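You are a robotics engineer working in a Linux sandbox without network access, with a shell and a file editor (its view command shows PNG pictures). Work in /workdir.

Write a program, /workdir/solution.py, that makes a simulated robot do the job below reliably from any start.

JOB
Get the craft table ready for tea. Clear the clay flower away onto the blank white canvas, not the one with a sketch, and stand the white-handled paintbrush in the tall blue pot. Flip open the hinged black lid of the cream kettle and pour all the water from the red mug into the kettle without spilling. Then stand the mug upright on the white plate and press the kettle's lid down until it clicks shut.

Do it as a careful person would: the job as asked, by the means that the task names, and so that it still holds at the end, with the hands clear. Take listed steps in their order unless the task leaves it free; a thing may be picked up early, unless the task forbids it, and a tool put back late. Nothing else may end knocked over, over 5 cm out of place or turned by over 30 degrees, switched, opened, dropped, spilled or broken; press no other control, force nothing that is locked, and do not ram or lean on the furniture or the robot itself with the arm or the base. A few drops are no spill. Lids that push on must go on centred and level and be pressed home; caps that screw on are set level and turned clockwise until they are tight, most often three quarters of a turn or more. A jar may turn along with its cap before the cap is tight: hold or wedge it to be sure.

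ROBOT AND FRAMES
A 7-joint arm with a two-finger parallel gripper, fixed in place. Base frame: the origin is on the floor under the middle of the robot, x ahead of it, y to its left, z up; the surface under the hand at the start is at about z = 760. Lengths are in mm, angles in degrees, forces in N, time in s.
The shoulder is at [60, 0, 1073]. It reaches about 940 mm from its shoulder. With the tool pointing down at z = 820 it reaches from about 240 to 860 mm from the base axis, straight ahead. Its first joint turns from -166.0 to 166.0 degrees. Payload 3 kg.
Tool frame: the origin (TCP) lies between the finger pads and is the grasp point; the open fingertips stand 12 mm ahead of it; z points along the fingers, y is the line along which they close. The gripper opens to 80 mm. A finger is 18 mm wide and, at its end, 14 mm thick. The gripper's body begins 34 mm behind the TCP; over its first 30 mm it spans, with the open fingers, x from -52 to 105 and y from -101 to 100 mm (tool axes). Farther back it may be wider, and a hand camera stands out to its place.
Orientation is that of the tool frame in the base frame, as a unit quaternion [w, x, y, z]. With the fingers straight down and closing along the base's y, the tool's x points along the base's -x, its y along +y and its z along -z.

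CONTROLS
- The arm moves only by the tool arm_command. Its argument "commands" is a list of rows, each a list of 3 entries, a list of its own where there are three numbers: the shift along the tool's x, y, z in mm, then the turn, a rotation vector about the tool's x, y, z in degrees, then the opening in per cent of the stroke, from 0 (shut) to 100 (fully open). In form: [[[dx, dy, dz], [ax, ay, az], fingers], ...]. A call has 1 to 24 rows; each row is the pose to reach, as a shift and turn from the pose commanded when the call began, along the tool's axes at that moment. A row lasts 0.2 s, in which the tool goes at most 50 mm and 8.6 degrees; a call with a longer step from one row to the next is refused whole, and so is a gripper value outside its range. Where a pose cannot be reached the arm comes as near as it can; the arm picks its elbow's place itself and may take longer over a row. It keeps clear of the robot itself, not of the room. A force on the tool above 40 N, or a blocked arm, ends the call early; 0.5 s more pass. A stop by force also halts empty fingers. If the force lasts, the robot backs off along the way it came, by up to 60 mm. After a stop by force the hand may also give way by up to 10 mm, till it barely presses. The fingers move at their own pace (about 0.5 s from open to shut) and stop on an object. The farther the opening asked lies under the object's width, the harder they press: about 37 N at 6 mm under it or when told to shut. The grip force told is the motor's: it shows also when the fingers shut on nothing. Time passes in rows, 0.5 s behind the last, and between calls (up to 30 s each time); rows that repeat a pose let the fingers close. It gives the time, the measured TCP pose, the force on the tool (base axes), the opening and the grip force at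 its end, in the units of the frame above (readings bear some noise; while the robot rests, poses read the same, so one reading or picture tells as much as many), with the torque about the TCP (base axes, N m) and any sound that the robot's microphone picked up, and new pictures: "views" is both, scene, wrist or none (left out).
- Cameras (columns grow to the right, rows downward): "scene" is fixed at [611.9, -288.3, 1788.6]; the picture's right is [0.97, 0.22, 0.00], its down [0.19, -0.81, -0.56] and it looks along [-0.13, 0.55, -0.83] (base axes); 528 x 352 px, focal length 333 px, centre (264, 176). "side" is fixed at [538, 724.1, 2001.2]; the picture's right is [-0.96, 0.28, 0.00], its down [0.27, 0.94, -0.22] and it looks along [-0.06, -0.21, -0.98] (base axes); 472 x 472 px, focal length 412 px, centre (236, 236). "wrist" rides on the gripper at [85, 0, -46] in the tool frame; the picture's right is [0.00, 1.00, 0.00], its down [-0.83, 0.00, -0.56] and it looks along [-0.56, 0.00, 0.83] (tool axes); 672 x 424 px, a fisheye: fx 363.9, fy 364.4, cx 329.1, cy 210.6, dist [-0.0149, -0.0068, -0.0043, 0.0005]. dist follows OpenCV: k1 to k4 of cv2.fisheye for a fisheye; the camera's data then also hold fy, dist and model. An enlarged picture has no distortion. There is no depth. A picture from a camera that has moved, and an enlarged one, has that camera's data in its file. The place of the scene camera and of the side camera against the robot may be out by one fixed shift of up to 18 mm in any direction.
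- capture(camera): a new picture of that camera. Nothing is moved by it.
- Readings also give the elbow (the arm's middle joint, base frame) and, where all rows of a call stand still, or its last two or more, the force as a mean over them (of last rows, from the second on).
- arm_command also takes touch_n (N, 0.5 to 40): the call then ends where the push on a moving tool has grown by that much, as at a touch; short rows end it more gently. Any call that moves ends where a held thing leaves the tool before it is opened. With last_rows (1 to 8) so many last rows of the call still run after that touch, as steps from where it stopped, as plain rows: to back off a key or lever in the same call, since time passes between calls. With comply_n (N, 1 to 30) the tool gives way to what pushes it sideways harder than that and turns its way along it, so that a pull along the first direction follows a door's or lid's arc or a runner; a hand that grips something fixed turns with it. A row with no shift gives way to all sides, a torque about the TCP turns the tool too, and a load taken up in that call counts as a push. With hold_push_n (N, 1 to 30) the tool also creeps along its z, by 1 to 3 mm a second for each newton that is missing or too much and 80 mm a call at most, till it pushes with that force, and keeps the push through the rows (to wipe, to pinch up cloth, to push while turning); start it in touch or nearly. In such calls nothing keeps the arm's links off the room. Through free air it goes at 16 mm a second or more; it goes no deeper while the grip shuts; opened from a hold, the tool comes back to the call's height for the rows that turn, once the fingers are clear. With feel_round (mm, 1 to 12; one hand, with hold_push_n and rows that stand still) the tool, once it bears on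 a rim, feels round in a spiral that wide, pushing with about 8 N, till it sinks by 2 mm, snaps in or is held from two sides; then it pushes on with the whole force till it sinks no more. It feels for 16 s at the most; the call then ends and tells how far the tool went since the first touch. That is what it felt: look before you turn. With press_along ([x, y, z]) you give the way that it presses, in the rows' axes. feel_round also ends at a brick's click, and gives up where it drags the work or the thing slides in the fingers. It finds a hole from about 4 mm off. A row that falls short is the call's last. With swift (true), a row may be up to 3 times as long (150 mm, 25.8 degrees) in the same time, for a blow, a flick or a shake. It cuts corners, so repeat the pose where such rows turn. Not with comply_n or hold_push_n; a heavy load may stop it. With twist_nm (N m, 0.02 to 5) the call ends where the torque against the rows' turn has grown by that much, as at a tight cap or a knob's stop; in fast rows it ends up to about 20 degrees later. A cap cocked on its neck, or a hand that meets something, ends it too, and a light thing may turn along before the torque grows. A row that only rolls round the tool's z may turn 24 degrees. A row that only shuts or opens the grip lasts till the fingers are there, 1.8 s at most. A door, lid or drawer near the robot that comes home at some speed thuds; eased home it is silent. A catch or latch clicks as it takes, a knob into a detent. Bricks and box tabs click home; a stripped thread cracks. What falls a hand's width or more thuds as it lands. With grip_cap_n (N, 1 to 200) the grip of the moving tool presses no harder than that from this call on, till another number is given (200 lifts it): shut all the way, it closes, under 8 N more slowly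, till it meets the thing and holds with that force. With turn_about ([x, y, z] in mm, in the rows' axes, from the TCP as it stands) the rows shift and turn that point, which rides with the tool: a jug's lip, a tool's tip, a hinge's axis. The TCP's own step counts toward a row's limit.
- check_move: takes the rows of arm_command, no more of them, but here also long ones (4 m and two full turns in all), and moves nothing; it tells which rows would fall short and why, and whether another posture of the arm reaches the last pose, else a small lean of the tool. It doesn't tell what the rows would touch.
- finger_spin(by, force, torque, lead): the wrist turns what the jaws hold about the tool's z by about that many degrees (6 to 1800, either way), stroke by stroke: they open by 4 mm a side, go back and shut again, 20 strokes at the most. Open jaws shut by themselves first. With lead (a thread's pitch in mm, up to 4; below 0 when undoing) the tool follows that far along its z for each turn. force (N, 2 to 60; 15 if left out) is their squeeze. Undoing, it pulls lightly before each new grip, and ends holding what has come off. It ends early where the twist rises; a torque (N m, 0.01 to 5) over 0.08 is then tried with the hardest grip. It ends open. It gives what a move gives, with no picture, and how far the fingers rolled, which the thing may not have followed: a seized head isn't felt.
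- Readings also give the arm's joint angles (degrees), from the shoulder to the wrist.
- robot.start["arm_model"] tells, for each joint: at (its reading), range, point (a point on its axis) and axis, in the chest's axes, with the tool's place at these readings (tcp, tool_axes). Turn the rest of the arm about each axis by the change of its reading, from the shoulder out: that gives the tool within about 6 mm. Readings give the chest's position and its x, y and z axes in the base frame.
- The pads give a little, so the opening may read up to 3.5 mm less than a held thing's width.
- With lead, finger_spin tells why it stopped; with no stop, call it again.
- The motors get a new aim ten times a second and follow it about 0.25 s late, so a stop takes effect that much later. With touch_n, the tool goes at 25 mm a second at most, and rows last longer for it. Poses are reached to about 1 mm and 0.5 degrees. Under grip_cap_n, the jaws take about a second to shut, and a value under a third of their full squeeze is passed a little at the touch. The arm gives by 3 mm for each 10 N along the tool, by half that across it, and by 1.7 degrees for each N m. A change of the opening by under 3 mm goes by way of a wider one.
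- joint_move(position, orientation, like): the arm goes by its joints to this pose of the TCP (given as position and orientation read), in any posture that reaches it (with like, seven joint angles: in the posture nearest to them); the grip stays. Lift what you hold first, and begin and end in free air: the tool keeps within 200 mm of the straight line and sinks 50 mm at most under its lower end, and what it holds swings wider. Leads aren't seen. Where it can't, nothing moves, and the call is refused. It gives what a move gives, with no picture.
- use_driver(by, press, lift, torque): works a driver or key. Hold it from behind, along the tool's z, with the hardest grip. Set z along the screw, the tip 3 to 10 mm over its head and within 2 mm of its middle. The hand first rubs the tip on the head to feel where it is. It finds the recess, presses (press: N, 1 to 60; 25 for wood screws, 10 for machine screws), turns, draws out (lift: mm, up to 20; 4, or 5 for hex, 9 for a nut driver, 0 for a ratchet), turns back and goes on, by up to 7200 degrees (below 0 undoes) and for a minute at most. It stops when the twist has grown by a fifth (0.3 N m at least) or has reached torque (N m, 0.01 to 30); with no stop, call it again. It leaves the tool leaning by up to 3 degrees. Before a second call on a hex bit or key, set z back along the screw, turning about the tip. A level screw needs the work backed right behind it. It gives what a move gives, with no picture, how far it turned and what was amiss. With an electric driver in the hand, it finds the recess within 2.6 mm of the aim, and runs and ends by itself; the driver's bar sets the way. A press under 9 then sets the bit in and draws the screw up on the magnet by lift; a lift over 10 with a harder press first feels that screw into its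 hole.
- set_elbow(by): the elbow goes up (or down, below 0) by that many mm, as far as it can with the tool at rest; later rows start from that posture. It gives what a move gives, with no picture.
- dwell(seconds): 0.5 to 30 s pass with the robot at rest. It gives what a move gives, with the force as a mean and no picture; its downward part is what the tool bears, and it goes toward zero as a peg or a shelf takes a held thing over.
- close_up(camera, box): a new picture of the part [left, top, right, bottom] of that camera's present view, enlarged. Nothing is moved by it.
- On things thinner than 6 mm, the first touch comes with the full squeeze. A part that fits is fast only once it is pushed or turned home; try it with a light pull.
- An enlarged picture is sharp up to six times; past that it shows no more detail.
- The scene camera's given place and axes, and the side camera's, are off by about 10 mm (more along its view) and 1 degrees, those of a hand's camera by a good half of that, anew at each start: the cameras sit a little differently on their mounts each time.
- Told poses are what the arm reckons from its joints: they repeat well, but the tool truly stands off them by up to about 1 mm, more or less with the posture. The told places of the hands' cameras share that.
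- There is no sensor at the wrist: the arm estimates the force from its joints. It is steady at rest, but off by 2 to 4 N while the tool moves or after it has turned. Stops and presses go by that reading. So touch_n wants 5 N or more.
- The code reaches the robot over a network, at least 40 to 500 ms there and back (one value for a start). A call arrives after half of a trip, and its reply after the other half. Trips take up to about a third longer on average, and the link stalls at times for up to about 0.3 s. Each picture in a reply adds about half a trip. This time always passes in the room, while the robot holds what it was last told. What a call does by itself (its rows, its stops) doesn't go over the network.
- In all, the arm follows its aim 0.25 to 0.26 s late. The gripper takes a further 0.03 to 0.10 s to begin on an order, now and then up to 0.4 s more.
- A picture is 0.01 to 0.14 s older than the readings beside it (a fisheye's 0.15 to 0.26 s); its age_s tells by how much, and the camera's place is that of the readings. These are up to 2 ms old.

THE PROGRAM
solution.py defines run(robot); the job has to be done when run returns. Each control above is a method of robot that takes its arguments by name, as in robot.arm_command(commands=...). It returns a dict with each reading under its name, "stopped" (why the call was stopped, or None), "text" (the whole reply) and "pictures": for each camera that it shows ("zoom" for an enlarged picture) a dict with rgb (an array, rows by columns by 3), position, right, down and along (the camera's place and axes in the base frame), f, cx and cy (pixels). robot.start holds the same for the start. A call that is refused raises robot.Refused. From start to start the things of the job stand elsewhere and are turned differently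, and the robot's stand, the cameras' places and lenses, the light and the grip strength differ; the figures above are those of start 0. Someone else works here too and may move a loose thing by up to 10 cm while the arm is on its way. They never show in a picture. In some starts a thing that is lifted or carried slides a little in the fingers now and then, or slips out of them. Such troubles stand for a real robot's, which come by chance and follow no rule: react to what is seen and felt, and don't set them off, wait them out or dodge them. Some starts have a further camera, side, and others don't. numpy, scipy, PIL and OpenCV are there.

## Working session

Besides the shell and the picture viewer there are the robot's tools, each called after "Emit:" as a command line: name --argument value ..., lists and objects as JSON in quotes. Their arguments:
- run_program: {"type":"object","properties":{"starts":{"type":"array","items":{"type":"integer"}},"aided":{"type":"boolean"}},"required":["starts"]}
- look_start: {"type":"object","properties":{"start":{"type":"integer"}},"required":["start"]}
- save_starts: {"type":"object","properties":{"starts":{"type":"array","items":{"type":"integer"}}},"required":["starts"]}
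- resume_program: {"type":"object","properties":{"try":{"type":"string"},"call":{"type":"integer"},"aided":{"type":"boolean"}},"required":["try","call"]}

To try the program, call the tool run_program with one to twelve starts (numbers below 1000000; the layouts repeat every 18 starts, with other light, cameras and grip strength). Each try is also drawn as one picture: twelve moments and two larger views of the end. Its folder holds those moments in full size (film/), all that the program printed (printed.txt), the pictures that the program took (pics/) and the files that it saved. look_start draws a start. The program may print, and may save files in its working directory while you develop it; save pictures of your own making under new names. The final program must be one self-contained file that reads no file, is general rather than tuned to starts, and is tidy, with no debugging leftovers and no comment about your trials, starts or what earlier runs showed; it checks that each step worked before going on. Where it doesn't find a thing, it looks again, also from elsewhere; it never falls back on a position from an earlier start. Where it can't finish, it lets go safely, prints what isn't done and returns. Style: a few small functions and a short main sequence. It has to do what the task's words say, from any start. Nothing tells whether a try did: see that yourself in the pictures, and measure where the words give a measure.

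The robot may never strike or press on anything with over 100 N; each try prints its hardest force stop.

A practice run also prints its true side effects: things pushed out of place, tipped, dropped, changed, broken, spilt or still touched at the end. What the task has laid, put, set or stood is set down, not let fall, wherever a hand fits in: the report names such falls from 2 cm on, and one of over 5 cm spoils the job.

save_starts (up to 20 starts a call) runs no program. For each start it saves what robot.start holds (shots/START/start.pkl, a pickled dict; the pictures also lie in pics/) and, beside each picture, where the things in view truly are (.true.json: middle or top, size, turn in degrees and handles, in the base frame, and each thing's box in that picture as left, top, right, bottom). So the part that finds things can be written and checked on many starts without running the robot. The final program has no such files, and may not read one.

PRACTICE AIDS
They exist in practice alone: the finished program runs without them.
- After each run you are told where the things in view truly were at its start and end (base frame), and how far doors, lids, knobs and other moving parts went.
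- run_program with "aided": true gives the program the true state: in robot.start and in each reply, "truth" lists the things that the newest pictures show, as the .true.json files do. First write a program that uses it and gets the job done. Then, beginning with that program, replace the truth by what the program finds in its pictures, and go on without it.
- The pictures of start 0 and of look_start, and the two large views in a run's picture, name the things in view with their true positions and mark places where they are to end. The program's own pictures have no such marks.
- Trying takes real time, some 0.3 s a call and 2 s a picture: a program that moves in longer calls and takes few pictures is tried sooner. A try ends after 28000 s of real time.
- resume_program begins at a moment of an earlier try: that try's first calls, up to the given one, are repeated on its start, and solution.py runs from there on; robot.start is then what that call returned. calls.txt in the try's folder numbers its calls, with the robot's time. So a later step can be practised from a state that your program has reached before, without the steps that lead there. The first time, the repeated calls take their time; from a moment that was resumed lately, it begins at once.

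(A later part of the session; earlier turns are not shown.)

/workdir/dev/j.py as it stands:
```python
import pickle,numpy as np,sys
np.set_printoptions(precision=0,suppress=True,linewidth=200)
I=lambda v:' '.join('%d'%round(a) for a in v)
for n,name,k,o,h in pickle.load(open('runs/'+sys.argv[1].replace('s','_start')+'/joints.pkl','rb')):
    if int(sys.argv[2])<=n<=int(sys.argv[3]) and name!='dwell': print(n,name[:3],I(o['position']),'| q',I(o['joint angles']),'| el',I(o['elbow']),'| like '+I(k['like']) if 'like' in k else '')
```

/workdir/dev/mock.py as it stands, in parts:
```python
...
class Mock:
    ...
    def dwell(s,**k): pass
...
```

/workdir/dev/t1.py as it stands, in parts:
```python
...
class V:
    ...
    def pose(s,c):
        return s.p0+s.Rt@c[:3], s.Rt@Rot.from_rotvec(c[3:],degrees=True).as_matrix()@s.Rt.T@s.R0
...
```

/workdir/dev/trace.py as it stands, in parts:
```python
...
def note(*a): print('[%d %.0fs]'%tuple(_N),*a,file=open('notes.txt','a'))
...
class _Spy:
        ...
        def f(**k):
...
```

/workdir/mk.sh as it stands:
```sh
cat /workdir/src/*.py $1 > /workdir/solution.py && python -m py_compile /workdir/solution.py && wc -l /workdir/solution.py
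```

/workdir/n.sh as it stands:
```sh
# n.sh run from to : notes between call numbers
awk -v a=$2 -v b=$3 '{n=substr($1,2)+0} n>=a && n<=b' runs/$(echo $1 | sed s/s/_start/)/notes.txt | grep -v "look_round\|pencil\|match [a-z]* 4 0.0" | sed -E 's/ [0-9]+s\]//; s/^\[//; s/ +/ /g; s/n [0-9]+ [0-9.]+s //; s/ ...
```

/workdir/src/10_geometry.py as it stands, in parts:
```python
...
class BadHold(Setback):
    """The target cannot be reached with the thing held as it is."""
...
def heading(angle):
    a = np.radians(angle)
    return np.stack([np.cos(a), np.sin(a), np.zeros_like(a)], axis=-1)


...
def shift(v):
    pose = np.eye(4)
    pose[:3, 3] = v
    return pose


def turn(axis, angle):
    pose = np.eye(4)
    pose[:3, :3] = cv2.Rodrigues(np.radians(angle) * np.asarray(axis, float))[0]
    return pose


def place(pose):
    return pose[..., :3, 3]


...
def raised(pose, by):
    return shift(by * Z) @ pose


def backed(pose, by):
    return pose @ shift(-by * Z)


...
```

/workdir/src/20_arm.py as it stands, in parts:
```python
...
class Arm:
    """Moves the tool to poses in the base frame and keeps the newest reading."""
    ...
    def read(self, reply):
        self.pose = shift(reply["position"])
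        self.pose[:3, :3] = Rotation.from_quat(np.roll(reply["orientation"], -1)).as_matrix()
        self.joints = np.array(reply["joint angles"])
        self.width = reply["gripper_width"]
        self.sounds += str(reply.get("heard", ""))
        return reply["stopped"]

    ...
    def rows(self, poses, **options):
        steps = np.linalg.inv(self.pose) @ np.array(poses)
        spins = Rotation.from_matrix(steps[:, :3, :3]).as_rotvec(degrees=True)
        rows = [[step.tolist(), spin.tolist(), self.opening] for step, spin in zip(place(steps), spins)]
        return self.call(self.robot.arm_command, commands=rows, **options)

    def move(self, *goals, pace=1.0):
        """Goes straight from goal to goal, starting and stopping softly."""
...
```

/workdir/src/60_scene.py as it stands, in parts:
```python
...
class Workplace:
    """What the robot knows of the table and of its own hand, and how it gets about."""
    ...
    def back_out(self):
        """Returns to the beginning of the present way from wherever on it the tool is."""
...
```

```bash
cd /workdir; sed -i '1s/^/\n/' src/20_arm.py src/30_view.py; cat > dev/inject.py <<'E'

# ---- dev fault injection (in the program's own beliefs only)
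_rng=np.random.default_rng(1); _K=[0]; _done=set()
def _once(*key):
    if key in _done: return False
    _done.add(key); note('INJECT',*key); return True
def _before(name,fn,owner=None):
    g=globals(); f=getattr(owner,name) if owner else g[name]
    def w(*a,**k):
        fn(*a,**k); return f(*a,**k)
    w.__doc__=f.__doc__
    if owner: setattr(owner,name,w)
    else: g[name]=w
def _mislay(where,*names):
    def fn(w,*a,**k):
        for n in names:
            if _K[0]==0 and _once('mislay',where,n):
                t=getattr(w,n); d=_rng.uniform(20,100)*heading(_rng.uniform(0,360))
                if n=='pot' and d@place(t.pose)>0: d=-d
                t.pose=shift(d)@t.pose@turn(Z,_rng.uniform(-10,10)); note('   by',d)
    _before(where,fn)
_mislay('take_flower','flower','canvas'); _mislay('take_brush','brush','pot'); _mislay('take_knob','kettle'); _mislay('take_mug','mug','plate')
_ci=Workplace.close_in
def _close(w,th):
    r=_ci(w,th)
    if r and _K[0]==0 and _once('notthere',th.name): w.back_out(); return False
    return r
Workplace.close_in=_close
def _bad(w):
    h=w.hold
    if _K[0]==1 and h.thing and _once('badhold',h.thing.name,h.steady): raise BadHold('injected')
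_before('look_past_load',_bad,Workplace)
_pl=Workplace.plan
def plan(w,hold,options,target,by_joints,**k):
    r=_pl(w,hold,options,target,by_joints,**k)
    if not by_joints and hold.steady and hold.thing is w.mug and target is w.kettle and _once('joints'): return (60,*r[1:])
    return r
Workplace.plan=plan
_run2=run
def run(robot):
    global _rng
    h=int(robot.start['pictures']['wrist']['rgb'].sum()); _K[0]=h%2; _rng=np.random.default_rng(h); print('kind',_K[0]); _run2(robot)
E
sh mk.sh "dev/trace.py dev/inject.py"
```

```text
1491 /workdir/solution.py
```

Emit:
run_program --starts '[91,92,95,96,101,103]' --aided true

```text
start 91: the program ran to its end; ended at 2120 s after 1723 calls; force stops 1, the hardest at 40 N; side effects: mug tipped; spilled 79 ml or g; mug was dropped, not set down; something was spilt; picture: runs/024_start91/film.png
truly, at the start (base frame, mm): clay flower middle [699.0, 381.0, 789.0], turned -180.0 degrees; blank canvas middle [694.0, 51.0, 768.0], turned -91.0 degrees; flat paintbrush middle [587.0, 343.0, 772.0], turned -101.0 degrees; brush pot top [903.0, 101.0, 764.0], turned -7.0 degrees; kettle lid middle [364.0, 449.0, 959.0], turned to -0.0 degrees (shut 0.0, open 82.0); mug middle [343.0, 248.0, 807.0], turned -64.0 degrees; kettle middle [336.0, 450.0, 858.0], turned -180.0 degrees; side plate middle [400.0, 754.0, 770.0], turned 47.0 degrees
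truly, at the end (base frame, mm): clay flower middle [672.0, 45.0, 794.0], turned -165.0 degrees; blank canvas middle [695.0, 50.0, 768.0], turned -91.0 degrees; flat paintbrush middle [921.0, 90.0, 845.0], turned -32.0 degrees; brush pot top [903.0, 101.0, 764.0], turned -7.0 degrees; kettle lid middle [315.0, 450.0, 1016.0], turned to 81.8 degrees (shut 0.0, open 82.0); mug middle [403.0, 303.0, 791.0], turned -16.0 degrees; kettle middle [336.0, 450.0, 858.0], turned -180.0 degrees; side plate middle [400.0, 754.0, 770.0], turned 47.0 degrees; red paint dish middle [450.0, -30.0, 773.0], turned 180.0 degrees; silver bottle flip lid middle [771.0, 370.0, 872.0], turned to -0.0 degrees (shut 0.0, open 150.0); paint cap middle [771.0, 370.0, 861.0], turned -180.0 degrees; right table drawer middle [429.0, 260.0, 653.0], slid to 0.0 (shut 0.0, open 330.0); silver paint bottle middle [771.0, 370.0, 819.0], turned -180.0 degrees; clay heart middle [644.0, 484.0, 774.0], turned 180.0 degrees; blue paint dish middle [450.0, -115.0, 773.0], turned 180.0 degrees; ivory bottle flip lid middle [847.0, 362.0, 872.0], turned to -0.0 degrees (shut 0.0, open 150.0)
truly, parts that move: kettle lid turns from 0 (shut) to 82 (open) degrees: -0 at the start, -0 to 82 on the way, 81.8 at the end; kettle switch turns from 0 (shut) to 14 (open) degrees: -0 at the start, -0 to -0 on the way, 0 at the end; silver bottle flip lid turns from 0 (shut) to 150 (open) degrees: -0 at the start, -0 to -0 on the way, -0 at the end; dryer switch turns from -10 (shut) to 10 (open) degrees: -10 at the start, -10 to -10 on the way, -10 at the end; dryer heat dial turns from -50 (shut) to 50 (open) degrees: -50 at the start, -50 to -50 on the way, -50 at the end; ivory bottle flip lid turns from 0 (shut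) to 150 (open) degrees: -0 at the start, -0 to -0 on the way, -0 at the end; stone taupe bottle flip lid turns from 0 (shut) to 150 (open) degrees: -0 at the start, -0 to -0 on the way, -0 at the end; right table drawer slides from 0 (shut) to 330 (open) mm: 0 at the start, 0 to 0 on the way, 0 at the end
kind 1
Setback while trying to lay the clay flower on the blank canvas: injected
Setback while trying to stand the white-handled paintbrush in the blue pot: injected
Setback while trying to pour the water from the red mug into the kettle: injected
Setback while trying to pour the water from the red mug into the kettle: the mug is nowhere to be seen
Setback while trying to pour the water from the red mug into the kettle: the mug is nowhere to be seen
Setback while trying to pour the water from the red mug into the kettle: the mug is nowhere to be seen
Setback while trying to pour the water from the red mug into the kettle: the mug is nowhere to be seen
Setback while trying to pour the water from the red mug into the kettle: the mug is nowhere to be seen
Setback while trying to pour the water from the red mug into the kettle: the mug is nowhere to be seen
Setback while trying to pour the water from the red mug into the kettle: the mug is nowhere to be seen
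Not done: pour the water from the red mug into the kettle; stand the mug on the white plate; press the kettle's lid shut

start 92: the program ran to its end; ended at 1590 s after 763 calls; force stops 0; side effects: clay flower tipped; picture: runs/024_start92/film.png
truly, at the start (base frame, mm): clay flower middle [749.0, 381.0, 789.0], turned -180.0 degrees; blank canvas middle [725.0, 30.0, 768.0], turned -102.0 degrees; flat paintbrush middle [611.0, 362.0, 772.0], turned 51.0 degrees; brush pot top [890.0, 74.0, 764.0], turned 48.0 degrees; kettle lid middle [393.0, 418.0, 959.0], turned to -0.0 degrees (shut 0.0, open 82.0); mug middle [480.0, 183.0, 807.0], turned -106.0 degrees; kettle middle [393.0, 446.0, 858.0], turned 93.0 degrees; side plate middle [474.0, 725.0, 770.0], turned -63.0 degrees
truly, at the end (base frame, mm): clay flower middle [696.0, 34.0, 791.0], turned -89.0 degrees; blank canvas middle [725.0, 30.0, 768.0], turned -102.0 degrees; flat paintbrush middle [903.0, 58.0, 845.0], turned -42.0 degrees; brush pot top [890.0, 74.0, 764.0], turned 48.0 degrees; kettle lid middle [393.0, 417.0, 959.0], turned to -0.0 degrees (shut 0.0, open 82.0); mug middle [489.0, 721.0, 814.0], turned -11.0 degrees; kettle middle [393.0, 445.0, 858.0], turned 91.0 degrees; side plate middle [474.0, 725.0, 770.0], turned -63.0 degrees; kettle switch middle [489.0, 470.0, 782.0], turned to 0.0 degrees (shut 0.0, open 14.0); water pot middle [693.0, 634.0, 800.0], turned -180.0 degrees; tea biscuit middle [724.0, 788.0, 792.0], turned 177.0 degrees; tea biscuit middle [731.0, 773.0, 790.0], turned 177.0 degrees; grape middle [741.0, 741.0, 785.0], turned -180.0 degrees; grape middle [754.0, 733.0, 799.0], turned -180.0 degrees; grape middle [767.0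, 717.0, 807.0], turned -180.0 degrees; grape middle [775.0, 742.0, 822.0], turned -180.0 degrees
truly, parts that move: kettle lid turns from 0 (shut) to 82 (open) degrees: -0 at the start, -0 to 82 on the way, -0 at the end; kettle switch turns from 0 (shut) to 14 (open) degrees: -0 at the start, -0 to -0 on the way, 0 at the end; silver bottle flip lid turns from 0 (shut) to 150 (open) degrees: -0 at the start, -0 to -0 on the way, -0 at the end; dryer switch turns from -10 (shut) to 10 (open) degrees: -10 at the start, -10 to -10 on the way, -10 at the end; dryer heat dial turns from -50 (shut) to 50 (open) degrees: -50 at the start, -50 to -50 on the way, -50 at the end; ivory bottle flip lid turns from 0 (shut) to 150 (open) degrees: -0 at the start, -0 to -0 on the way, -0 at the end; stone taupe bottle flip lid turns from 0 (shut) to 150 (open) degrees: -0 at the start, -0 to -0 on the way, -0 at the end
kind 1
Setback while trying to lay the clay flower on the blank canvas: injected
Setback while trying to lay the clay flower on the blank canvas: stopped in row 5: the held thing left the tool; the commanded pose is now the measured one
Setback while trying to lay the clay flower on the blank canvas: the flower has been moved
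Setback while trying to stand the white-handled paintbrush in the blue pot: injected
Setback while trying to pour the water from the red mug into the kettle: injected
Setback while trying to stand the mug on the white plate: injected

start 95: the program ran to its end; ended at 2613 s after 1710 calls; force stops 0; side effects: mug tipped; spilled 79 ml or g; something was spilt; picture: runs/024_start95/film.png
truly, at the start (base frame, mm): clay flower middle [699.0, 331.0, 789.0], turned -180.0 degrees; blank canvas middle [683.0, -5.0, 768.0], turned 6.0 degrees; flat paintbrush middle [555.0, 203.0, 772.0], turned 62.0 degrees; brush pot top [967.0, 34.0, 764.0], turned 115.0 degrees; kettle lid middle [343.0, 424.0, 959.0], turned to -0.0 degrees (shut 0.0, open 82.0); mug middle [379.0, 83.0, 807.0], turned -173.0 degrees; kettle middle [315.0, 418.0, 858.0], turned -168.0 degrees; side plate middle [320.0, 779.0, 770.0], turned -46.0 degrees
truly, at the end (base frame, mm): clay flower middle [660.0, -8.0, 794.0], turned 167.0 degrees; blank canvas middle [683.0, -5.0, 768.0], turned 6.0 degrees; flat paintbrush middle [954.0, 56.0, 851.0], turned 121.0 degrees; brush pot top [967.0, 34.0, 764.0], turned 115.0 degrees; kettle lid middle [294.0, 413.0, 1016.0], turned to 82.0 degrees (shut 0.0, open 82.0); mug middle [414.0, 20.0, 791.0], turned 137.0 degrees; kettle middle [315.0, 418.0, 858.0], turned -168.0 degrees; side plate middle [320.0, 779.0, 770.0], turned -46.0 degrees; red paint dish middle [451.0, -82.0, 773.0], turned 180.0 degrees; blue paint dish middle [450.0, -165.0, 773.0], turned 180.0 degrees; wide paintbrush middle [370.0, -183.0, 764.0], turned -89.0 degrees; fine paintbrush middle [330.0, -183.0, 764.0], turned -89.0 degrees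; yellow paint dish middle [450.0, -250.0, 773.0], turned 180.0 degrees; sketched canvas middle [630.0, -250.0, 768.0], turned -87.0 degrees; dryer switch middle [864.0, -109.0, 993.0], turned to -10.0 degrees (shut -10.0, open 10.0)
truly, parts that move: kettle lid turns from 0 (shut) to 82 (open) degrees: -0 at the start, -0 to 82 on the way, 82 at the end; kettle switch turns from 0 (shut) to 14 (open) degrees: -0 at the start, -0 to -0 on the way, 0 at the end; silver bottle flip lid turns from 0 (shut) to 150 (open) degrees: -0 at the start, -0 to -0 on the way, -0 at the end; dryer switch turns from -10 (shut) to 10 (open) degrees: -10 at the start, -10 to -10 on the way, -10 at the end; ivory bottle flip lid turns from 0 (shut) to 150 (open) degrees: -0 at the start, -0 to -0 on the way, -0 at the end; dryer heat dial turns from -50 (shut) to 50 (open) degrees: -50 at the start, -50 to -50 on the way, -50 at the end; stone taupe bottle flip lid turns from 0 (shut) to 150 (open) degrees: -0 at the start, -0 to -0 on the way, -0 at the end; slate grey bottle flip lid turns from 0 (shut) to 150 (open) degrees: 0 at the start, 0 to 0 on the way, 0 at the end
kind 0
Setback while trying to lay the clay flower on the blank canvas: the flower has been moved
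Setback while trying to stand the white-handled paintbrush in the blue pot: the brush has been moved
Setback while trying to flip the kettle's lid open: the kettle has been moved
Setback while trying to pour the water from the red mug into the kettle: the mug has been moved
Setback while trying to pour the water from the red mug into the kettle: stopped in row 2: the held thing left the tool; the commanded pose is now the measured one
Setback while trying to pour the water from the red mug into the kettle: the mug is nowhere to be seen
Setback while trying to pour the water from the red mug into the kettle: the mug is nowhere to be seen
Setback while trying to pour the water from the red mug into the kettle: the mug is nowhere to be seen
Setback while trying to pour the water from the red mug into the kettle: the mug is nowhere to be seen
Setback while trying to pour the water from the red mug into the kettle: the mug is nowhere to be seen
Setback while trying to pour the water from the red mug into the kettle: the mug is nowhere to be seen
Not done: pour the water from the red mug into the kettle; stand the mug on the white plate; press the kettle's lid shut

start 96: the program ran to its end; ended at 1223 s after 690 calls; force stops 0; side effects: none; picture: runs/024_start96/film.png
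truly, at the start (base frame, mm): clay flower middle [700.0, 381.0, 789.0], turned 180.0 degrees; blank canvas middle [670.0, 34.0, 768.0], turned 73.0 degrees; flat paintbrush middle [583.0, 305.0, 772.0], turned -1.0 degrees; brush pot top [924.0, 96.0, 764.0], turned 149.0 degrees; kettle lid middle [364.0, 449.0, 959.0], turned to -0.0 degrees (shut 0.0, open 82.0); mug middle [329.0, 66.0, 807.0], turned 172.0 degrees; kettle middle [336.0, 450.0, 858.0], turned 180.0 degrees; side plate middle [316.0, 755.0, 770.0], turned 14.0 degrees
truly, at the end (base frame, mm): clay flower middle [649.0, 33.0, 794.0], turned 120.0 degrees; blank canvas middle [670.0, 34.0, 768.0], turned 73.0 degrees; flat paintbrush middle [944.0, 104.0, 845.0], turned 12.0 degrees; brush pot top [924.0, 96.0, 764.0], turned 149.0 degrees; kettle lid middle [366.0, 449.0, 959.0], turned to -0.0 degrees (shut 0.0, open 82.0); mug middle [307.0, 755.0, 814.0], turned -172.0 degrees; kettle middle [338.0, 450.0, 858.0], turned 179.0 degrees; side plate middle [316.0, 755.0, 770.0], turned 14.0 degrees; kettle switch middle [315.0, 547.0, 782.0], turned to 0.0 degrees (shut 0.0, open 14.0)
truly, parts that move: kettle lid turns from 0 (shut) to 82 (open) degrees: -0 at the start, -0 to 81.8 on the way, -0 at the end; kettle switch turns from 0 (shut) to 14 (open) degrees: -0 at the start, -0 to -0 on the way, 0 at the end; silver bottle flip lid turns from 0 (shut) to 150 (open) degrees: -0 at the start, -0 to -0 on the way, -0 at the end; dryer switch turns from -10 (shut) to 10 (open) degrees: -10 at the start, -10 to -10 on the way, -10 at the end; dryer heat dial turns from -50 (shut) to 50 (open) degrees: -50 at the start, -50 to -50 on the way, -50 at the end; ivory bottle flip lid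 turns from 0 (shut) to 150 (open) degrees: -0 at the start, -0 to -0 on the way, -0 at the end; stone taupe bottle flip lid turns from 0 (shut) to 150 (open) degrees: -0 at the start, -0 to -0 on the way, -0 at the end; snow white bottle flip lid turns from 0 (shut) to 150 (open) degrees: -0 at the start, -0 to -0 on the way, -0 at the end
kind 1
Setback while trying to lay the clay flower on the blank canvas: injected
Setback while trying to stand the white-handled paintbrush in the blue pot: injected
Setback while trying to pour the water from the red mug into the kettle: injected
Setback while trying to stand the mug on the white plate: injected

start 101: the program ran to its end; ended at 1184 s after 688 calls; force stops 0; side effects: none; picture: runs/024_start101/film.png
truly, at the start (base frame, mm): clay flower middle [749.0, 481.0, 789.0], turned -180.0 degrees; blank canvas middle [745.0, 171.0, 768.0], turned 9.0 degrees; flat paintbrush middle [588.0, 393.0, 772.0], turned 76.0 degrees; brush pot top [938.0, 165.0, 764.0], turned 116.0 degrees; kettle lid middle [330.0, 562.0, 959.0], turned to -0.0 degrees (shut 0.0, open 82.0); mug middle [293.0, 241.0, 807.0], turned -83.0 degrees; kettle middle [358.0, 560.0, 858.0], turned -4.0 degrees; side plate middle [432.0, 807.0, 770.0], turned -34.0 degrees
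truly, at the end (base frame, mm): clay flower middle [721.0, 170.0, 794.0], turned -165.0 degrees; blank canvas middle [745.0, 171.0, 768.0], turned 9.0 degrees; flat paintbrush middle [955.0, 152.0, 845.0], turned -34.0 degrees; brush pot top [938.0, 165.0, 764.0], turned 116.0 degrees; kettle lid middle [331.0, 563.0, 959.0], turned to -0.0 degrees (shut 0.0, open 82.0); mug middle [399.0, 816.0, 814.0], turned 147.0 degrees; kettle middle [359.0, 561.0, 858.0], turned -2.0 degrees; side plate middle [432.0, 807.0, 770.0], turned -34.0 degrees; kettle switch middle [381.0, 464.0, 782.0], turned to 0.0 degrees (shut 0.0, open 14.0); water pot middle [693.0, 734.0, 800.0], turned -180.0 degrees
truly, parts that move: kettle lid turns from 0 (shut) to 82 (open) degrees: -0 at the start, -0 to 82 on the way, -0 at the end; kettle switch turns from 0 (shut) to 14 (open) degrees: -0 at the start, -0 to -0 on the way, 0 at the end; dryer heat dial turns from -50 (shut) to 50 (open) degrees: -50 at the start, -50 to -50 on the way, -50 at the end; dryer switch turns from -10 (shut) to 10 (open) degrees: -10 at the start, -10 to -10 on the way, -10 at the end; silver bottle flip lid turns from 0 (shut) to 150 (open) degrees: -0 at the start, -0 to -0 on the way, -0 at the end; ivory bottle flip lid turns from 0 (shut) to 150 (open) degrees: -0 at the start, -0 to -0 on the way, -0 at the end; stone taupe bottle flip lid turns from 0 (shut) to 150 (open) degrees: -0 at the start, -0 to -0 on the way, -0 at the end; slate grey bottle flip lid turns from 0 (shut) to 150 (open) degrees: 0 at the start, 0 to 0 on the way, 0 at the end
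kind 0
Setback while trying to lay the clay flower on the blank canvas: the flower has been moved
Setback while trying to stand the white-handled paintbrush in the blue pot: the brush has been moved
Setback while trying to flip the kettle's lid open: the kettle has been moved
Setback while trying to pour the water from the red mug into the kettle: the mug has been moved

start 103: the program ran to its end; ended at 1068 s after 672 calls; force stops 0; side effects: none; picture: runs/024_start103/film.png
truly, at the start (base frame, mm): clay flower middle [700.0, 331.0, 789.0], turned 180.0 degrees; blank canvas middle [607.0, -2.0, 768.0], turned -102.0 degrees; flat paintbrush middle [584.0, 256.0, 772.0], turned -7.0 degrees; brush pot top [942.0, 60.0, 764.0], turned 148.0 degrees; kettle lid middle [378.0, 426.0, 959.0], turned to -0.0 degrees (shut 0.0, open 82.0); mug middle [304.0, 163.0, 807.0], turned 100.0 degrees; kettle middle [405.0, 421.0, 858.0], turned -9.0 degrees; side plate middle [317.0, 821.0, 770.0], turned 91.0 degrees
truly, at the end (base frame, mm): clay flower middle [584.0, -11.0, 794.0], turned -134.0 degrees; blank canvas middle [607.0, -2.0, 768.0], turned -102.0 degrees; flat paintbrush middle [962.0, 67.0, 845.0], turned 12.0 degrees; brush pot top [942.0, 60.0, 764.0], turned 148.0 degrees; kettle lid middle [375.0, 426.0, 959.0], turned to -0.0 degrees (shut 0.0, open 82.0); mug middle [334.0, 821.0, 814.0], turned -12.0 degrees; kettle middle [403.0, 421.0, 858.0], turned -11.0 degrees; side plate middle [317.0, 821.0, 770.0], turned 91.0 degrees
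truly, parts that move: kettle lid turns from 0 (shut) to 82 (open) degrees: -0 at the start, -0 to 82 on the way, -0 at the end; kettle switch turns from 0 (shut) to 14 (open) degrees: -0 at the start, -0 to -0 on the way, 0 at the end; silver bottle flip lid turns from 0 (shut) to 150 (open) degrees: -0 at the start, -0 to -0 on the way, -0 at the end; dryer switch turns from -10 (shut) to 10 (open) degrees: -10 at the start, -10 to -10 on the way, -10 at the end; ivory bottle flip lid turns from 0 (shut) to 150 (open) degrees: -0 at the start, -0 to -0 on the way, -0 at the end; dryer heat dial turns from -50 (shut) to 50 (open) degrees: -50 at the start, -50 to -50 on the way, -50 at the end; stone taupe bottle flip lid turns from 0 (shut) to 150 (open) degrees: -0 at the start, -0 to -0 on the way, -0 at the end; slate grey bottle flip lid turns from 0 (shut) to 150 (open) degrees: 0 at the start, 0 to 0 on the way, 0 at the end
kind 0
Setback while trying to lay the clay flower on the blank canvas: the flower has been moved
Setback while trying to stand the white-handled paintbrush in the blue pot: the brush has been moved
Setback while trying to flip the kettle's lid open: the kettle has been moved
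Setback while trying to pour the water from the red mug into the kettle: the mug has been moved
```

```bash
cd /workdir; grep -n "INJECT\|left the tool\|its limit\|thud" runs/024_start9[125]/notes.txt | cut -c1-170
```

```text
runs/024_start91/notes.txt:31:[112 156s] INJECT badhold flower True
runs/024_start91/notes.txt:79:[239 351s] INJECT badhold brush False
runs/024_start91/notes.txt:163:[425 646s] INJECT joints
runs/024_start91/notes.txt:165:[428 654s] INJECT badhold mug True
runs/024_start91/notes.txt:168:[436 669s]    arm {'touch_n': 10} z 915.3 w 6.1 F [-0.6, -0.7, -2.8] stopped in row 11: the force on the tool passed its limit at 40 N (the
runs/024_start92/notes.txt:31:[111 217s] INJECT badhold flower True
runs/024_start92/notes.txt:53:[171 340s]    arm {} z 923.8 w 25.5 F [1.6, -0.7, -0.5] stopped in row 5: the held thing left the tool 
runs/024_start92/notes.txt:127:[364 712s] INJECT badhold brush False
runs/024_start92/notes.txt:211:[550 1102s] INJECT joints
runs/024_start92/notes.txt:213:[553 1114s] INJECT badhold mug True
runs/024_start92/notes.txt:249:[634 1313s] INJECT badhold mug False
runs/024_start95/notes.txt:24:[91 151s] INJECT mislay take_flower flower
runs/024_start95/notes.txt:26:[91 151s] INJECT mislay take_flower canvas
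runs/024_start95/notes.txt:51:[155 253s] INJECT notthere flower
runs/024_start95/notes.txt:64:[192 316s] INJECT notthere canvas
runs/024_start95/notes.txt:88:[248 403s] INJECT mislay take_brush brush
runs/024_start95/notes.txt:90:[248 403s] INJECT mislay take_brush pot
runs/024_start95/notes.txt:122:[312 521s] INJECT notthere brush
runs/024_start95/notes.txt:155:[388 652s] INJECT mislay take_knob kettle
runs/024_start95/notes.txt:195:[489 816s] INJECT mislay take_mug mug
runs/024_start95/notes.txt:197:[489 816s] INJECT mislay take_mug plate
runs/024_start95/notes.txt:236:[555 956s] INJECT notthere mug
runs/024_start95/notes.txt:246:[585 1010s]    arm {} z 890.4 w 0.0 F [0.1, 0.9, -1.4] stopped in row 2: the held thing left the tool 
```

```bash
cd /workdir; sh n.sh 024s91 405 445; echo; python dev/j.py 024s91 421 440; echo; sh n.sh 024s92 95 215; echo; sh n.sh 024s95 570 590;  python dev/j.py 024s95 578 588
```

```text
405 match mug 4 0.443 err(0,-0.8,0|0.7)
405 match mug 4 0.445 err(-0.4,-0.8,0|1.5)
406 plan plate take_mug pref 0.1 effort 0 twist -25 lean 22 sw 0 [419. 723. 844.]
406 plan kettle take_mug pref 4.2 effort 0 twist 82 lean -92 sw 0 [ 410. 463. 1124.]
406 plan plate take_mug pref 0.2 effort 0 twist -40 lean 30 sw 0 [411. 719. 849.]
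406 plan kettle take_mug pref 4.2 effort 0 twist 72 lean -84 sw 0 [ 409. 460. 1122.]
406 plan plate take_mug pref 0 effort 0 twist 5 lean 22 sw 0 [363. 766. 844.]
406 plan kettle take_mug pref 4.5 effort 1.9 twist 164 lean -92 sw 35 [ 403. 425. 1124.]
406 plan plate take_mug pref 0.2 effort 0 twist 36 lean 30 sw 0 [362. 747. 849.]
406 plan kettle take_mug pref 4.2 effort 1.3 twist 37 lean -84 sw 0 [ 336. 440. 1122.]
407 plan mug pick_up pref 4.4 effort 2.8 twist 99 lean 30 sw 0 [360. 290. 843.]
412 match mug 1 0.448 err(0.4,-1.6,0|0.7)
415 overlap 0.90
420 arm {grip_cap_n: 200} z 840.2 w 6.1 F [-0.4,-1.7,-0.3] 
423 INHAND mug [30.2 41.6 21.4] tilt 2 z 857 w 6.1
425 plan kettle pour_water pref 4.2 effort 0 twist 81 lean -84 sw - [ 408. 464. 1123.]
425 INJECT joints
425 plan kettle pour_water pref 4.2 effort 0 twist 71 lean -84 sw 0 [ 410. 458. 1123.]
428 INJECT badhold mug True
431 plan mug put_back pref 0 effort 83.9 twist 129 lean 30 sw - [342. 299. 840.]
431 plan mug put_back pref 0 effort 83.9 twist 129 lean 30 sw 0 [342. 299. 840.]
436 arm {touch_n: 10} z 915.3 w 6.1 F [-0.6,-0.7,-2.8] row 11: the force on the tool passed its limit at 40 N (the 
437 TRUTH mug [351,255,881] -31 -> [403,303,791] -16 tilt 89 

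423 arm 368 284 891 | q 28 2 6 147 42 47 -136 | el 138 52 1386 
424 arm 414 190 992 | q 20 -10 -2 142 28 67 -135 | el 85 6 1399 
425 set 414 190 992 | q 20 -10 -2 142 28 67 -135 | el 85 6 1399 
426 arm 415 191 1210 | q 19 -20 -4 120 24 96 -122 | el 34 -14 1398 
427 joi 323 326 1210 | q 42 -30 -3 132 29 74 -87 | el -2 -62 1388 | like 42 -30 -3 132 29 74 -87
428 arm 322 327 1148 | q 43 -29 -2 140 31 67 -92 | el 5 -56 1390 
429 arm 323 326 1148 | q 42 -29 -2 140 31 67 -91 | el 3 -57 1390 
430 arm 323 326 1148 | q 42 -29 -2 140 31 67 -91 | el 3 -57 1390 
431 set 323 326 1148 | q 42 -29 -2 140 31 67 -91 | el 3 -57 1390 
432 arm 323 326 1209 | q 42 -30 -3 132 30 74 -88 | el -2 -62 1388 
433 joi 342 300 1210 | q 38 -14 -2 114 21 102 -134 | el 64 -1 1400 | like 38 -14 -2 114 21 102 -134
434 arm 342 299 1040 | q 38 -9 -1 133 21 79 -141 | el 84 18 1398 
435 arm 342 299 970 | q 38 -4 0 138 23 69 -145 | el 110 39 1393 
436 arm 342 298 915 | q 38 2 0 140 26 60 -149 | el 135 59 1385 
437 arm 343 299 916 | q 38 2 0 140 26 60 -149 | el 135 59 1385 
438 arm 342 299 1040 | q 37 -9 1 133 21 79 -141 | el 84 19 1398 
439 arm 342 299 1041 | q 37 -9 0 133 21 79 -141 | el 84 19 1398 
440 set 342 299 1041 | q 37 -9 0 133 21 79 -141 | el 84 19 1398 

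97 match flower 1 0.305 err(0.8,0.8,0|0)
100 match flower 1 0.130 err(0,0.8,0|0)
103 arm {touch_n: 6} z 785.4 w 80 F [0.9,-0.1,1.4] row 13: touch 
105 arm {grip_cap_n: 25} z 786.4 w 75.1 F [1.1,-0.2,-0.4] 
108 INHAND flower [ 3.6 -1. -4. ] tilt 0 z 839 w 75.1
110 plan canvas put_on pref 0 effort 0 twist -2 lean 10 sw - [708. 28. 791.]
111 INJECT badhold flower True
114 plan flower put_back pref 0 effort 3.6 twist -12 lean 10 sw - [753. 384. 786.]
119 arm {touch_n: 10} z 786.3 w 74.8 F [1.8,1.6,-1.5] row 24: touch 
137 match flower 4 0.430 err(-0.4,-0.1,0|0.7)
137 match flower 4 0.433 err(-0,-0,0|0.5)
137 match flower 4 0.127 err(-148.8,146.8,-4|-16.2)
137 match flower 4 0.115 err(-106.4,-110,-12|136.4)
152 match canvas 4 0.887 err(-1.8,0.8,0|0.4)
152 match canvas 4 0.887 err(-1.8,0.8,0|0.4)
152 match canvas 4 0.411 err(-47.8,-204.8,0|15.7)
152 match canvas 4 0.274 err(11,62,0|-68.5)
154 plan flower pick_up pref 4 effort 4.8 twist -14 lean 10 sw 0 [752. 384. 786.]
159 match flower 1 0.342 err(-0,-0,0|0.5)
162 match flower 1 0.122 err(-1.6,0.8,0|1.9)
165 arm {touch_n: 6} z 785.4 w 80 F [1.1,-1.4,0.9] row 14: touch 
167 arm {grip_cap_n: 25} z 786.8 w 73.4 F [0.6,-0.8,-0.4] 
170 INHAND flower [ 6.1 -1.3 -3.6] tilt 0 z 838 w 73.4
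171 INHAND flower [ 78.4 10. 130.3] tilt 154 z 782 w 25.5
171 TRUTH flat paintbrush [611,362,772] 51 -> [604,364,772] 54 tilt 0 
171 arm {} z 923.8 w 25.5 F [1.6,-0.7,-0.5] row 5: the held thing left the tool 
191 match flower 4 0.324 err(-2.2,-3.6,29|140.2)
191 match flower 4 0.113 err(-51,117.6,17|175.7)
191 match flower 4 0.122 err(-55,-139.6,34|17.1)
206 match canvas 4 0.878 err(-1.8,0.8,0|0.4)
206 match canvas 4 0.878 err(-1.8,0.8,0|0.4)
206 match canvas 4 0.413 err(-47.8,-204.8,0|15.7)
206 match canvas 4 0.310 err(13,70.8,0|0.7)
208 plan flower pick_up pref 4.2 effort 4.2 twist 100 lean 5 sw 0 [663. 367. 786.]
213 match flower 1 0.169 err(-7.8,8.4,29|149.6)

572 match mug 4 0.377 err(1.1,0.3,0|-0.3)
572 match mug 4 0.377 err(1.1,0.3,0|-0.3)
573 plan mug pick_up pref 5.2 effort 2.8 twist 94 lean 30 sw 0 [433. 95. 843.]
581 arm {grip_cap_n: 200} z 839.6 w 5.9 F [-0.7,0.8,-0.5] 
584 INHAND mug [52.4 16.7 71.4] tilt 38 z 806 w 0.0
585 INHAND mug [98.7 40.2 57.8] tilt 89 z 791 w 0.0
585 arm {} z 890.4 w 0 F [0.1,0.9,-1.4] row 2: the held thing left the tool 
578 arm 434 96 867 | q 2 1 4 152 46 43 -140 | el 149 9 1387 
579 arm 433 95 838 | q 2 6 5 152 50 39 -144 | el 177 11 1378 
580 arm 433 95 840 | q 2 6 5 152 50 39 -144 | el 176 11 1378 
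581 arm 433 95 840 | q 2 6 5 152 50 40 -144 | el 176 11 1378 
584 arm 437 86 894 | q 1 -3 3 152 42 47 -137 | el 125 5 1393 
585 arm 436 86 890 | q 1 -2 3 152 43 46 -137 | el 129 5 1392 
586 arm 436 86 890 | q 1 -2 3 152 43 46 -137 | el 129 5 1392 
587 arm 436 86 890 | q 1 -2 3 152 43 46 -137 | el 129 5 1392 
588 arm 439 76 908 | q 0 -5 2 152 40 49 -136 | el 115 3 1395 
```

```bash
cd /workdir; for f in $(grep -l "left the tool\|slipped out" runs/*/notes.txt); do echo "== $f"; grep -B4 -A2 "left the tool\|slipped out" $f | grep -v "match\|plan" | sed -E 's/ +/ /g' | cut -c1-130; done | head -120; ls -d runs/*start* | wc -l; sed -n 436p runs/024_start91/calls.txt | cut -c1-600
```

```text
== runs/005_start0/notes.txt
go [748. 285. 796.] -> [748.2 285.2 797.5] q [22. 52. 1. 82. -7. 38. 28.] F [1.4, -0.2, 2.2] M [-0.34, 0.11, 0.1] w 72.0 0.1 None 
go [748.2 285.2 797.5] -> [748.6 285.6 798.9] q [22. 52. 1. 82. -7. 39. 28.] F [-1.2, 2.0, 4.1] M [-0.34, 0.11, -0.06] w 54.6 16.7
go [729.9 285. 924.7] -> [730.1 283.5 922. ] q [22. 37. 2. 89. -6. 47. 28.] F [-0.8, 0.5, -1.9] M [-0.22, -0.04, 0.09] w 54.3 18.2
 {'name': 'clay flower', 'centre': [729.0, 272.0, 913.0], 'yaw': 176.0, 'tilt': 8, 'foot_top_z': [888.0, 938.0]}
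go [694. -23. 920.] -> [713.2 120.6 923.2] q [ 10. 26. 1. 108. -4. 38. 14.] F [1.8, -5.2, 2.1] M [0.41, 0.27, 0.14] w 35.1 0.1 sto
go [694. -23. 815.] -> [693.7 -17. 813.5] q [ -3. 34. 1. 114. -0. 24. -1.] F [-0.6, -0.8, 1.1] M [-0.01, -0.14, 0.0] w 0.0 28.4 No
go [694. -23. 790.] -> [694.6 -22.1 789.9] q [ -3. 37. 1. 113. -1. 22. -2.] F [0.7, 1.7, 2.9] M [-0.2, 0.12, 0.05] w 0.0 28.3 None
== runs/010_start7/notes.txt
[175 242s] arm {'touch_n': 6} z 783.2 w 31.9 F [-1.3, 2.6, 0.0] stopped in row 14: touch 
[177 245s] arm {'grip_cap_n': 200} z 784.1 w 6.1 F [-0.9, 2.8, -0.3] 
[178 246s] INHAND brush [ 7.2 -1.2 37.7] tilt 24 z 802.0 w 7.1
[179 247s] INHAND brush [-14.7 -5. 73.8] tilt 0 z 772.0 w 0.0
[179 247s] arm {} z 843.4 w 0.0 F [-1.3, 2.1, 0.2] stopped in row 3: the held thing left the tool 
[179 247s] SETBACK stopped in row 3: the held thing left the tool; the commanded pose is now the measured one
== runs/011_start12/notes.txt
[103 179s] arm {'touch_n': 6} z 785.8 w 80.0 F [0.0, 0.0, 1.2] stopped in row 14: touch 
[105 182s] arm {'grip_cap_n': 25} z 786.9 w 73.4 F [1.3, 0.5, -0.3] 
[106 184s] INHAND flower [ 9.3 -1.4 46.4] tilt 0 z 789.0 w 25.5
[106 184s] arm {} z 836.3 w 25.5 F [-0.9, -0.1, -0.3] stopped in row 5: the held thing left the tool 
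== runs/011_start14/notes.txt
[266 420s] arm {'grip_cap_n': 200} z 843.4 w 6.2 F [0.1, 0.9, 1.7] 
[267 421s] INHAND mug [41.9 -7.3 79.9] tilt 0 z 807.0 w 0.0
[268 422s] arm {} z 896.6 w 0.0 F [-0.2, 1.7, 0.2] stopped in row 1: the held thing left the tool 
== runs/011_start20/notes.txt
[263 377s] arm {'grip_cap_n': 200} z 843.5 w 5.9 F [2.2, 1.0, -0.1] 
[264 378s] INHAND mug [ 48.6 -14.9 73.5] tilt 8 z 810.0 w 0.0
[265 379s] arm {} z 897.2 w 0.0 F [-0.1, 1.4, -0.5] stopped in row 1: the held thing left the tool 
== runs/011_start21/notes.txt
[103 161s] arm {'grip_cap_n': 25} z 787.0 w 73.3 F [0.5, 1.7, -1.9] 
[104 164s] INHAND flower [ 8.8 -3.3 51. ] tilt 0 z 789.0 w 0.0
[104 164s] arm {} z 840.8 w 0.0 F [1.0, 0.8, -2.1] stopped in row 5: the held thing left the tool 
== runs/015_start37/notes.txt
[275 414s] arm {'grip_cap_n': 200} z 840.6 w 5.6 F [0.8, 1.2, 1.3] 
[276 416s] INHAND mug [ 46.8 -30.9 52. ] tilt 13 z 821.0 w 3.5
[277 416s] INHAND mug [ 48.8 -21.6 68.7] tilt 0 z 807.0 w 0.0
[277 416s] arm {} z 890.9 w 0.0 F [0.8, 0.8, 2.0] stopped in row 3: the held thing left the tool 
== runs/018_start56/notes.txt
[279 416s] arm {'grip_cap_n': 200} z 840.0 w 6.1 F [0.8, -0.4, 0.1] 
[282 418s] INHAND mug [36.8 28.6 67.3] tilt 11 z 815.0 w 0.0
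[283 419s] INHAND mug [44.9 22.1 70.8] tilt 0 z 807.0 w 0.0
[283 419s] arm {} z 890.7 w 0.0 F [0.4, -0.2, -0.9] stopped in row 2: the held thing left the tool 
== runs/018_start69/notes.txt
[103 182s] arm {'grip_cap_n': 25} z 785.9 w 76.0 F [0.7, -1.2, 3.5] 
[106 186s] INHAND flower [ 4.4 -0.9 -4.2] tilt 1 z 837.0 w 76.0
[107 189s] INHAND flower [ 47.2 2. 132.4] tilt 0 z 785.0 w 37.8
[107 189s] arm {} z 923.7 w 37.8 F [0.2, -2.1, -0.1] stopped in row 6: the held thing left the tool 
--
[152 266s] arm {'touch_n': 6} z 782.8 w 79.7 F [-1.2, -2.1, 1.7] stopped in row 13: touch 
[154 269s] arm {'grip_cap_n': 25} z 784.3 w 69.1 F [-0.6, -1.3, 0.3] 
[157 274s] INHAND flower [18.6 -0.4 41.3] tilt 0 z 785.0 w 33.2
[157 274s] arm {} z 830.1 w 33.2 F [-0.8, -1.8, 0.5] stopped in row 5: the held thing left the tool 
== runs/022_start64/notes.txt
[106 156s] arm {'grip_cap_n': 25} z 788.0 w 72.9 F [0.7, -2.3, -0.4] 
[109 160s] INHAND flower [ 8. 2. 50.7] tilt 0 z 789.0 w 32.4
[109 160s] arm {} z 840.1 w 32.4 F [1.5, -2.2, -2.3] stopped in row 5: the held thing left the tool 
== runs/024_start92/notes.txt
[167 333s] arm {'grip_cap_n': 25} z 786.8 w 73.4 F [0.6, -0.8, -0.4] 
[170 338s] INHAND flower [ 6.1 -1.3 -3.6] tilt 0 z 838.0 w 73.4
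[171 340s] INHAND flower [ 78.4 10. 130.3] tilt 154 z 782.0 w 25.5
[171 340s] TRUTH flat paintbrush [611.0, 362.0, 772.0] 51.0 -> [604.0, 364.0, 772.0] 54.0 tilt 0 
[171 340s] arm {} z 923.8 w 25.5 F [1.6, -0.7, -0.5] stopped in row 5: the held thing left the tool 
== runs/024_start95/notes.txt
[581 1005s] arm {'grip_cap_n': 200} z 839.6 w 5.9 F [-0.7, 0.8, -0.5] 
[584 1009s] INHAND mug [52.4 16.7 71.4] tilt 38 z 806.0 w 0.0
[585 1010s] INHAND mug [98.7 40.2 57.8] tilt 89 z 791.0 w 0.0
[585 1010s] arm {} z 890.4 w 0.0 F [0.1, 0.9, -1.4] stopped in row 2: the held thing left the tool 
98
436 668.6 s arm_command
```

```bash
cd /workdir; sed -n 578,586p runs/024_start95/calls.txt; cat > dev/lift_test.py <<'E'

np.set_printoptions(precision=1,suppress=True)
def run(robot):
    class R:
        Refused=robot.Refused; start=robot.start
        def __getattr__(s,n):
            def f(**k):
                o=getattr(robot,n)(**k)
                m=[t for t in o.get('truth') or [] if t['name']==NAME]
                print(n[:3],o.get('time'),o.get('position'),o.get('gripper_width'),o.get('finger_force'),m and (m[0]['centre'],m[0]['tilt']),str(o.get('stopped') or '')[:40]); return o
            return f
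    arm=Arm.__new__(Arm); arm.robot=R(); arm.opening=0.0; arm.sounds=''; arm.read(robot.start)
    try: test(arm)
    except Setback as e: pass
    arm.robot.dwell(seconds=1.5)
E
mkt(){ cat src/10_geometry.py src/20_arm.py dev/lift_test.py - > solution.py; }; mkt <<'E'
NAME='mug'
def test(arm):
    p=arm.pose
    arm.move(backed(raised(p,33),20),pace=.5)
    arm.move(raised(arm.pose,100),pace=.8)
E
```

```text
578 999.1 s arm_command
579 1002.7 s arm_command
580 1003.9 s arm_command
581 1005.3 s arm_command
582 1006.7 s dwell
583 1006.9 s capture
584 1008.9 s arm_command
585 1010.0 s arm_command
586 1011.4 s arm_command
```

Emit:
resume_program --try "024_start95" --call 583 --aided true

```text
start 95: the program ran to its end; ended at 1012 s after 3 calls; force stops 0; side effects: none; picture: runs/025_start95/film.png
truly, at the start (base frame, mm): clay flower middle [699.0, 331.0, 789.0], turned -180.0 degrees; blank canvas middle [683.0, -5.0, 768.0], turned 6.0 degrees; flat paintbrush middle [555.0, 203.0, 772.0], turned 62.0 degrees; brush pot top [967.0, 34.0, 764.0], turned 115.0 degrees; kettle lid middle [343.0, 424.0, 959.0], turned to -0.0 degrees (shut 0.0, open 82.0); mug middle [379.0, 83.0, 807.0], turned -173.0 degrees; kettle middle [315.0, 418.0, 858.0], turned -168.0 degrees; side plate middle [320.0, 779.0, 770.0], turned -46.0 degrees
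truly, at the end (base frame, mm): clay flower middle [660.0, -8.0, 794.0], turned 167.0 degrees; blank canvas middle [683.0, -5.0, 768.0], turned 6.0 degrees; flat paintbrush middle [954.0, 56.0, 851.0], turned 121.0 degrees; brush pot top [967.0, 34.0, 764.0], turned 115.0 degrees; kettle lid middle [294.0, 413.0, 1016.0], turned to 82.0 degrees (shut 0.0, open 82.0); mug middle [443.0, 95.0, 807.0], turned 179.0 degrees; kettle middle [315.0, 418.0, 858.0], turned -168.0 degrees; side plate middle [320.0, 779.0, 770.0], turned -46.0 degrees; red paint dish middle [450.0, -80.0, 773.0], turned 180.0 degrees; blue paint dish middle [450.0, -165.0, 773.0], turned 180.0 degrees; fine paintbrush middle [330.0, -183.0, 764.0], turned -89.0 degrees; wide paintbrush middle [370.0, -183.0, 764.0], turned -89.0 degrees; yellow paint dish middle [450.0, -250.0, 773.0], turned 180.0 degrees; sketched canvas middle [630.0, -250.0, 768.0], turned -87.0 degrees; silver bottle flip lid middle [771.0, 320.0, 872.0], turned to -0.0 degrees (shut 0.0, open 150.0); paint cap middle [771.0, 320.0, 861.0], turned 180.0 degrees
truly, parts that move: kettle lid turns from 0 (shut) to 82 (open) degrees: -0 at the start, -0 to 82 on the way, 82 at the end; kettle switch turns from 0 (shut) to 14 (open) degrees: -0 at the start, -0 to -0 on the way, 0 at the end; silver bottle flip lid turns from 0 (shut) to 150 (open) degrees: -0 at the start, -0 to -0 on the way, -0 at the end; dryer switch turns from -10 (shut) to 10 (open) degrees: -10 at the start, -10 to -10 on the way, -10 at the end; ivory bottle flip lid turns from 0 (shut) to 150 (open) degrees: -0 at the start, -0 to -0 on the way, -0 at the end; dryer heat dial turns from -50 (shut) to 50 (open) degrees: -50 at the start, -50 to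 -50 on the way, -50 at the end; stone taupe bottle flip lid turns from 0 (shut) to 150 (open) degrees: -0 at the start, -0 to -0 on the way, -0 at the end
arm 1008.9 [437.8, 85.3, 893.5] 0.0 17.0 ([414.0, 89.0, 808.0], 31) 
arm 1010.0 [435.8, 86.2, 891.0] 0.0 18.7 ([443.0, 95.0, 807.0], 0) stopped in row 2: the held thing left th
dwe 1012.3 [435.7, 86.2, 890.8] 0.0 18.6 ([443.0, 95.0, 807.0], 0)
```

```bash
cd /workdir; cat > mkt.sh <<'E'
cat /workdir/src/10_geometry.py /workdir/src/20_arm.py /workdir/dev/lift_test.py - > /workdir/solution.py
E
sh mkt.sh <<'E'
NAME='mug'
def test(arm):
    p=arm.pose
    for k in range(1,14):
        if arm.rows([raised(p,4*k)]): break
E
```

```text
(no output)
```

Emit:
resume_program --try "024_start95" --call 583 --aided true

```text
start 95: the program ran to its end; ended at 1023 s after 14 calls; force stops 0; side effects: none; picture: runs/026_start95/film.png
truly, at the start (base frame, mm): clay flower middle [699.0, 331.0, 789.0], turned -180.0 degrees; blank canvas middle [683.0, -5.0, 768.0], turned 6.0 degrees; flat paintbrush middle [555.0, 203.0, 772.0], turned 62.0 degrees; brush pot top [967.0, 34.0, 764.0], turned 115.0 degrees; kettle lid middle [343.0, 424.0, 959.0], turned to -0.0 degrees (shut 0.0, open 82.0); mug middle [379.0, 83.0, 807.0], turned -173.0 degrees; kettle middle [315.0, 418.0, 858.0], turned -168.0 degrees; side plate middle [320.0, 779.0, 770.0], turned -46.0 degrees
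truly, at the end (base frame, mm): clay flower middle [660.0, -8.0, 794.0], turned 167.0 degrees; blank canvas middle [683.0, -5.0, 768.0], turned 6.0 degrees; flat paintbrush middle [954.0, 56.0, 851.0], turned 121.0 degrees; brush pot top [967.0, 34.0, 764.0], turned 115.0 degrees; kettle lid middle [294.0, 413.0, 1016.0], turned to 82.0 degrees (shut 0.0, open 82.0); mug middle [425.0, 87.0, 807.0], turned -175.0 degrees; kettle middle [315.0, 418.0, 858.0], turned -168.0 degrees; side plate middle [320.0, 779.0, 770.0], turned -46.0 degrees; red paint dish middle [450.0, -80.0, 773.0], turned 180.0 degrees; fine paintbrush middle [330.0, -183.0, 764.0], turned -89.0 degrees; wide paintbrush middle [370.0, -183.0, 764.0], turned -89.0 degrees; yellow paint dish middle [450.0, -250.0, 773.0], turned 180.0 degrees; silver bottle flip lid middle [771.0, 320.0, 872.0], turned to -0.0 degrees (shut 0.0, open 150.0); paint cap middle [771.0, 320.0, 861.0], turned 180.0 degrees; clay heart middle [644.0, 434.0, 774.0], turned 180.0 degrees; silver paint bottle middle [771.0, 320.0, 819.0], turned 180.0 degrees
truly, parts that move: kettle lid turns from 0 (shut) to 82 (open) degrees: -0 at the start, -0 to 82 on the way, 82 at the end; silver bottle flip lid turns from 0 (shut) to 150 (open) degrees: -0 at the start, -0 to -0 on the way, -0 at the end
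arm 1008.1 [432.7, 95.4, 842.4] 5.9 26.9 ([381.0, 85.0, 809.0], 2) 
arm 1009.1 [434.3, 94.9, 849.7] 5.9 27.5 ([382.0, 84.0, 816.0], 1) 
arm 1010.1 [432.8, 95.4, 850.4] 5.9 26.9 ([381.0, 85.0, 817.0], 1) 
arm 1011.1 [433.4, 94.6, 855.8] 5.9 26.7 ([381.0, 83.0, 823.0], 1) 
arm 1012.1 [433.2, 94.9, 859.4] 5.9 27.0 ([381.0, 84.0, 826.0], 2) 
arm 1013.1 [433.1, 95.5, 863.1] 5.9 26.6 ([381.0, 85.0, 830.0], 2) 
arm 1014.1 [433.6, 94.8, 867.8] 5.9 26.9 ([382.0, 84.0, 835.0], 1) 
arm 1015.1 [433.7, 95.3, 871.7] 5.9 26.8 ([382.0, 84.0, 838.0], 1) 
arm 1016.1 [433.6, 95.4, 875.1] 5.9 26.9 ([382.0, 85.0, 842.0], 1) 
arm 1017.1 [433.6, 94.3, 879.7] 5.9 27.4 ([382.0, 83.0, 846.0], 2) 
arm 1018.2 [432.6, 96.2, 883.8] 5.9 27.0 ([381.0, 86.0, 850.0], 2) 
arm 1019.2 [434.2, 94.7, 887.8] 7.9 17.8 ([413.0, 95.0, 809.0], 34) 
arm 1020.5 [433.2, 94.7, 892.1] 0.0 18.7 ([425.0, 88.0, 809.0], 2) stopped in row 1: the held thing left th
dwe 1022.8 [433.2, 94.7, 892.0] 0.0 18.9 ([425.0, 87.0, 807.0], 0)
```

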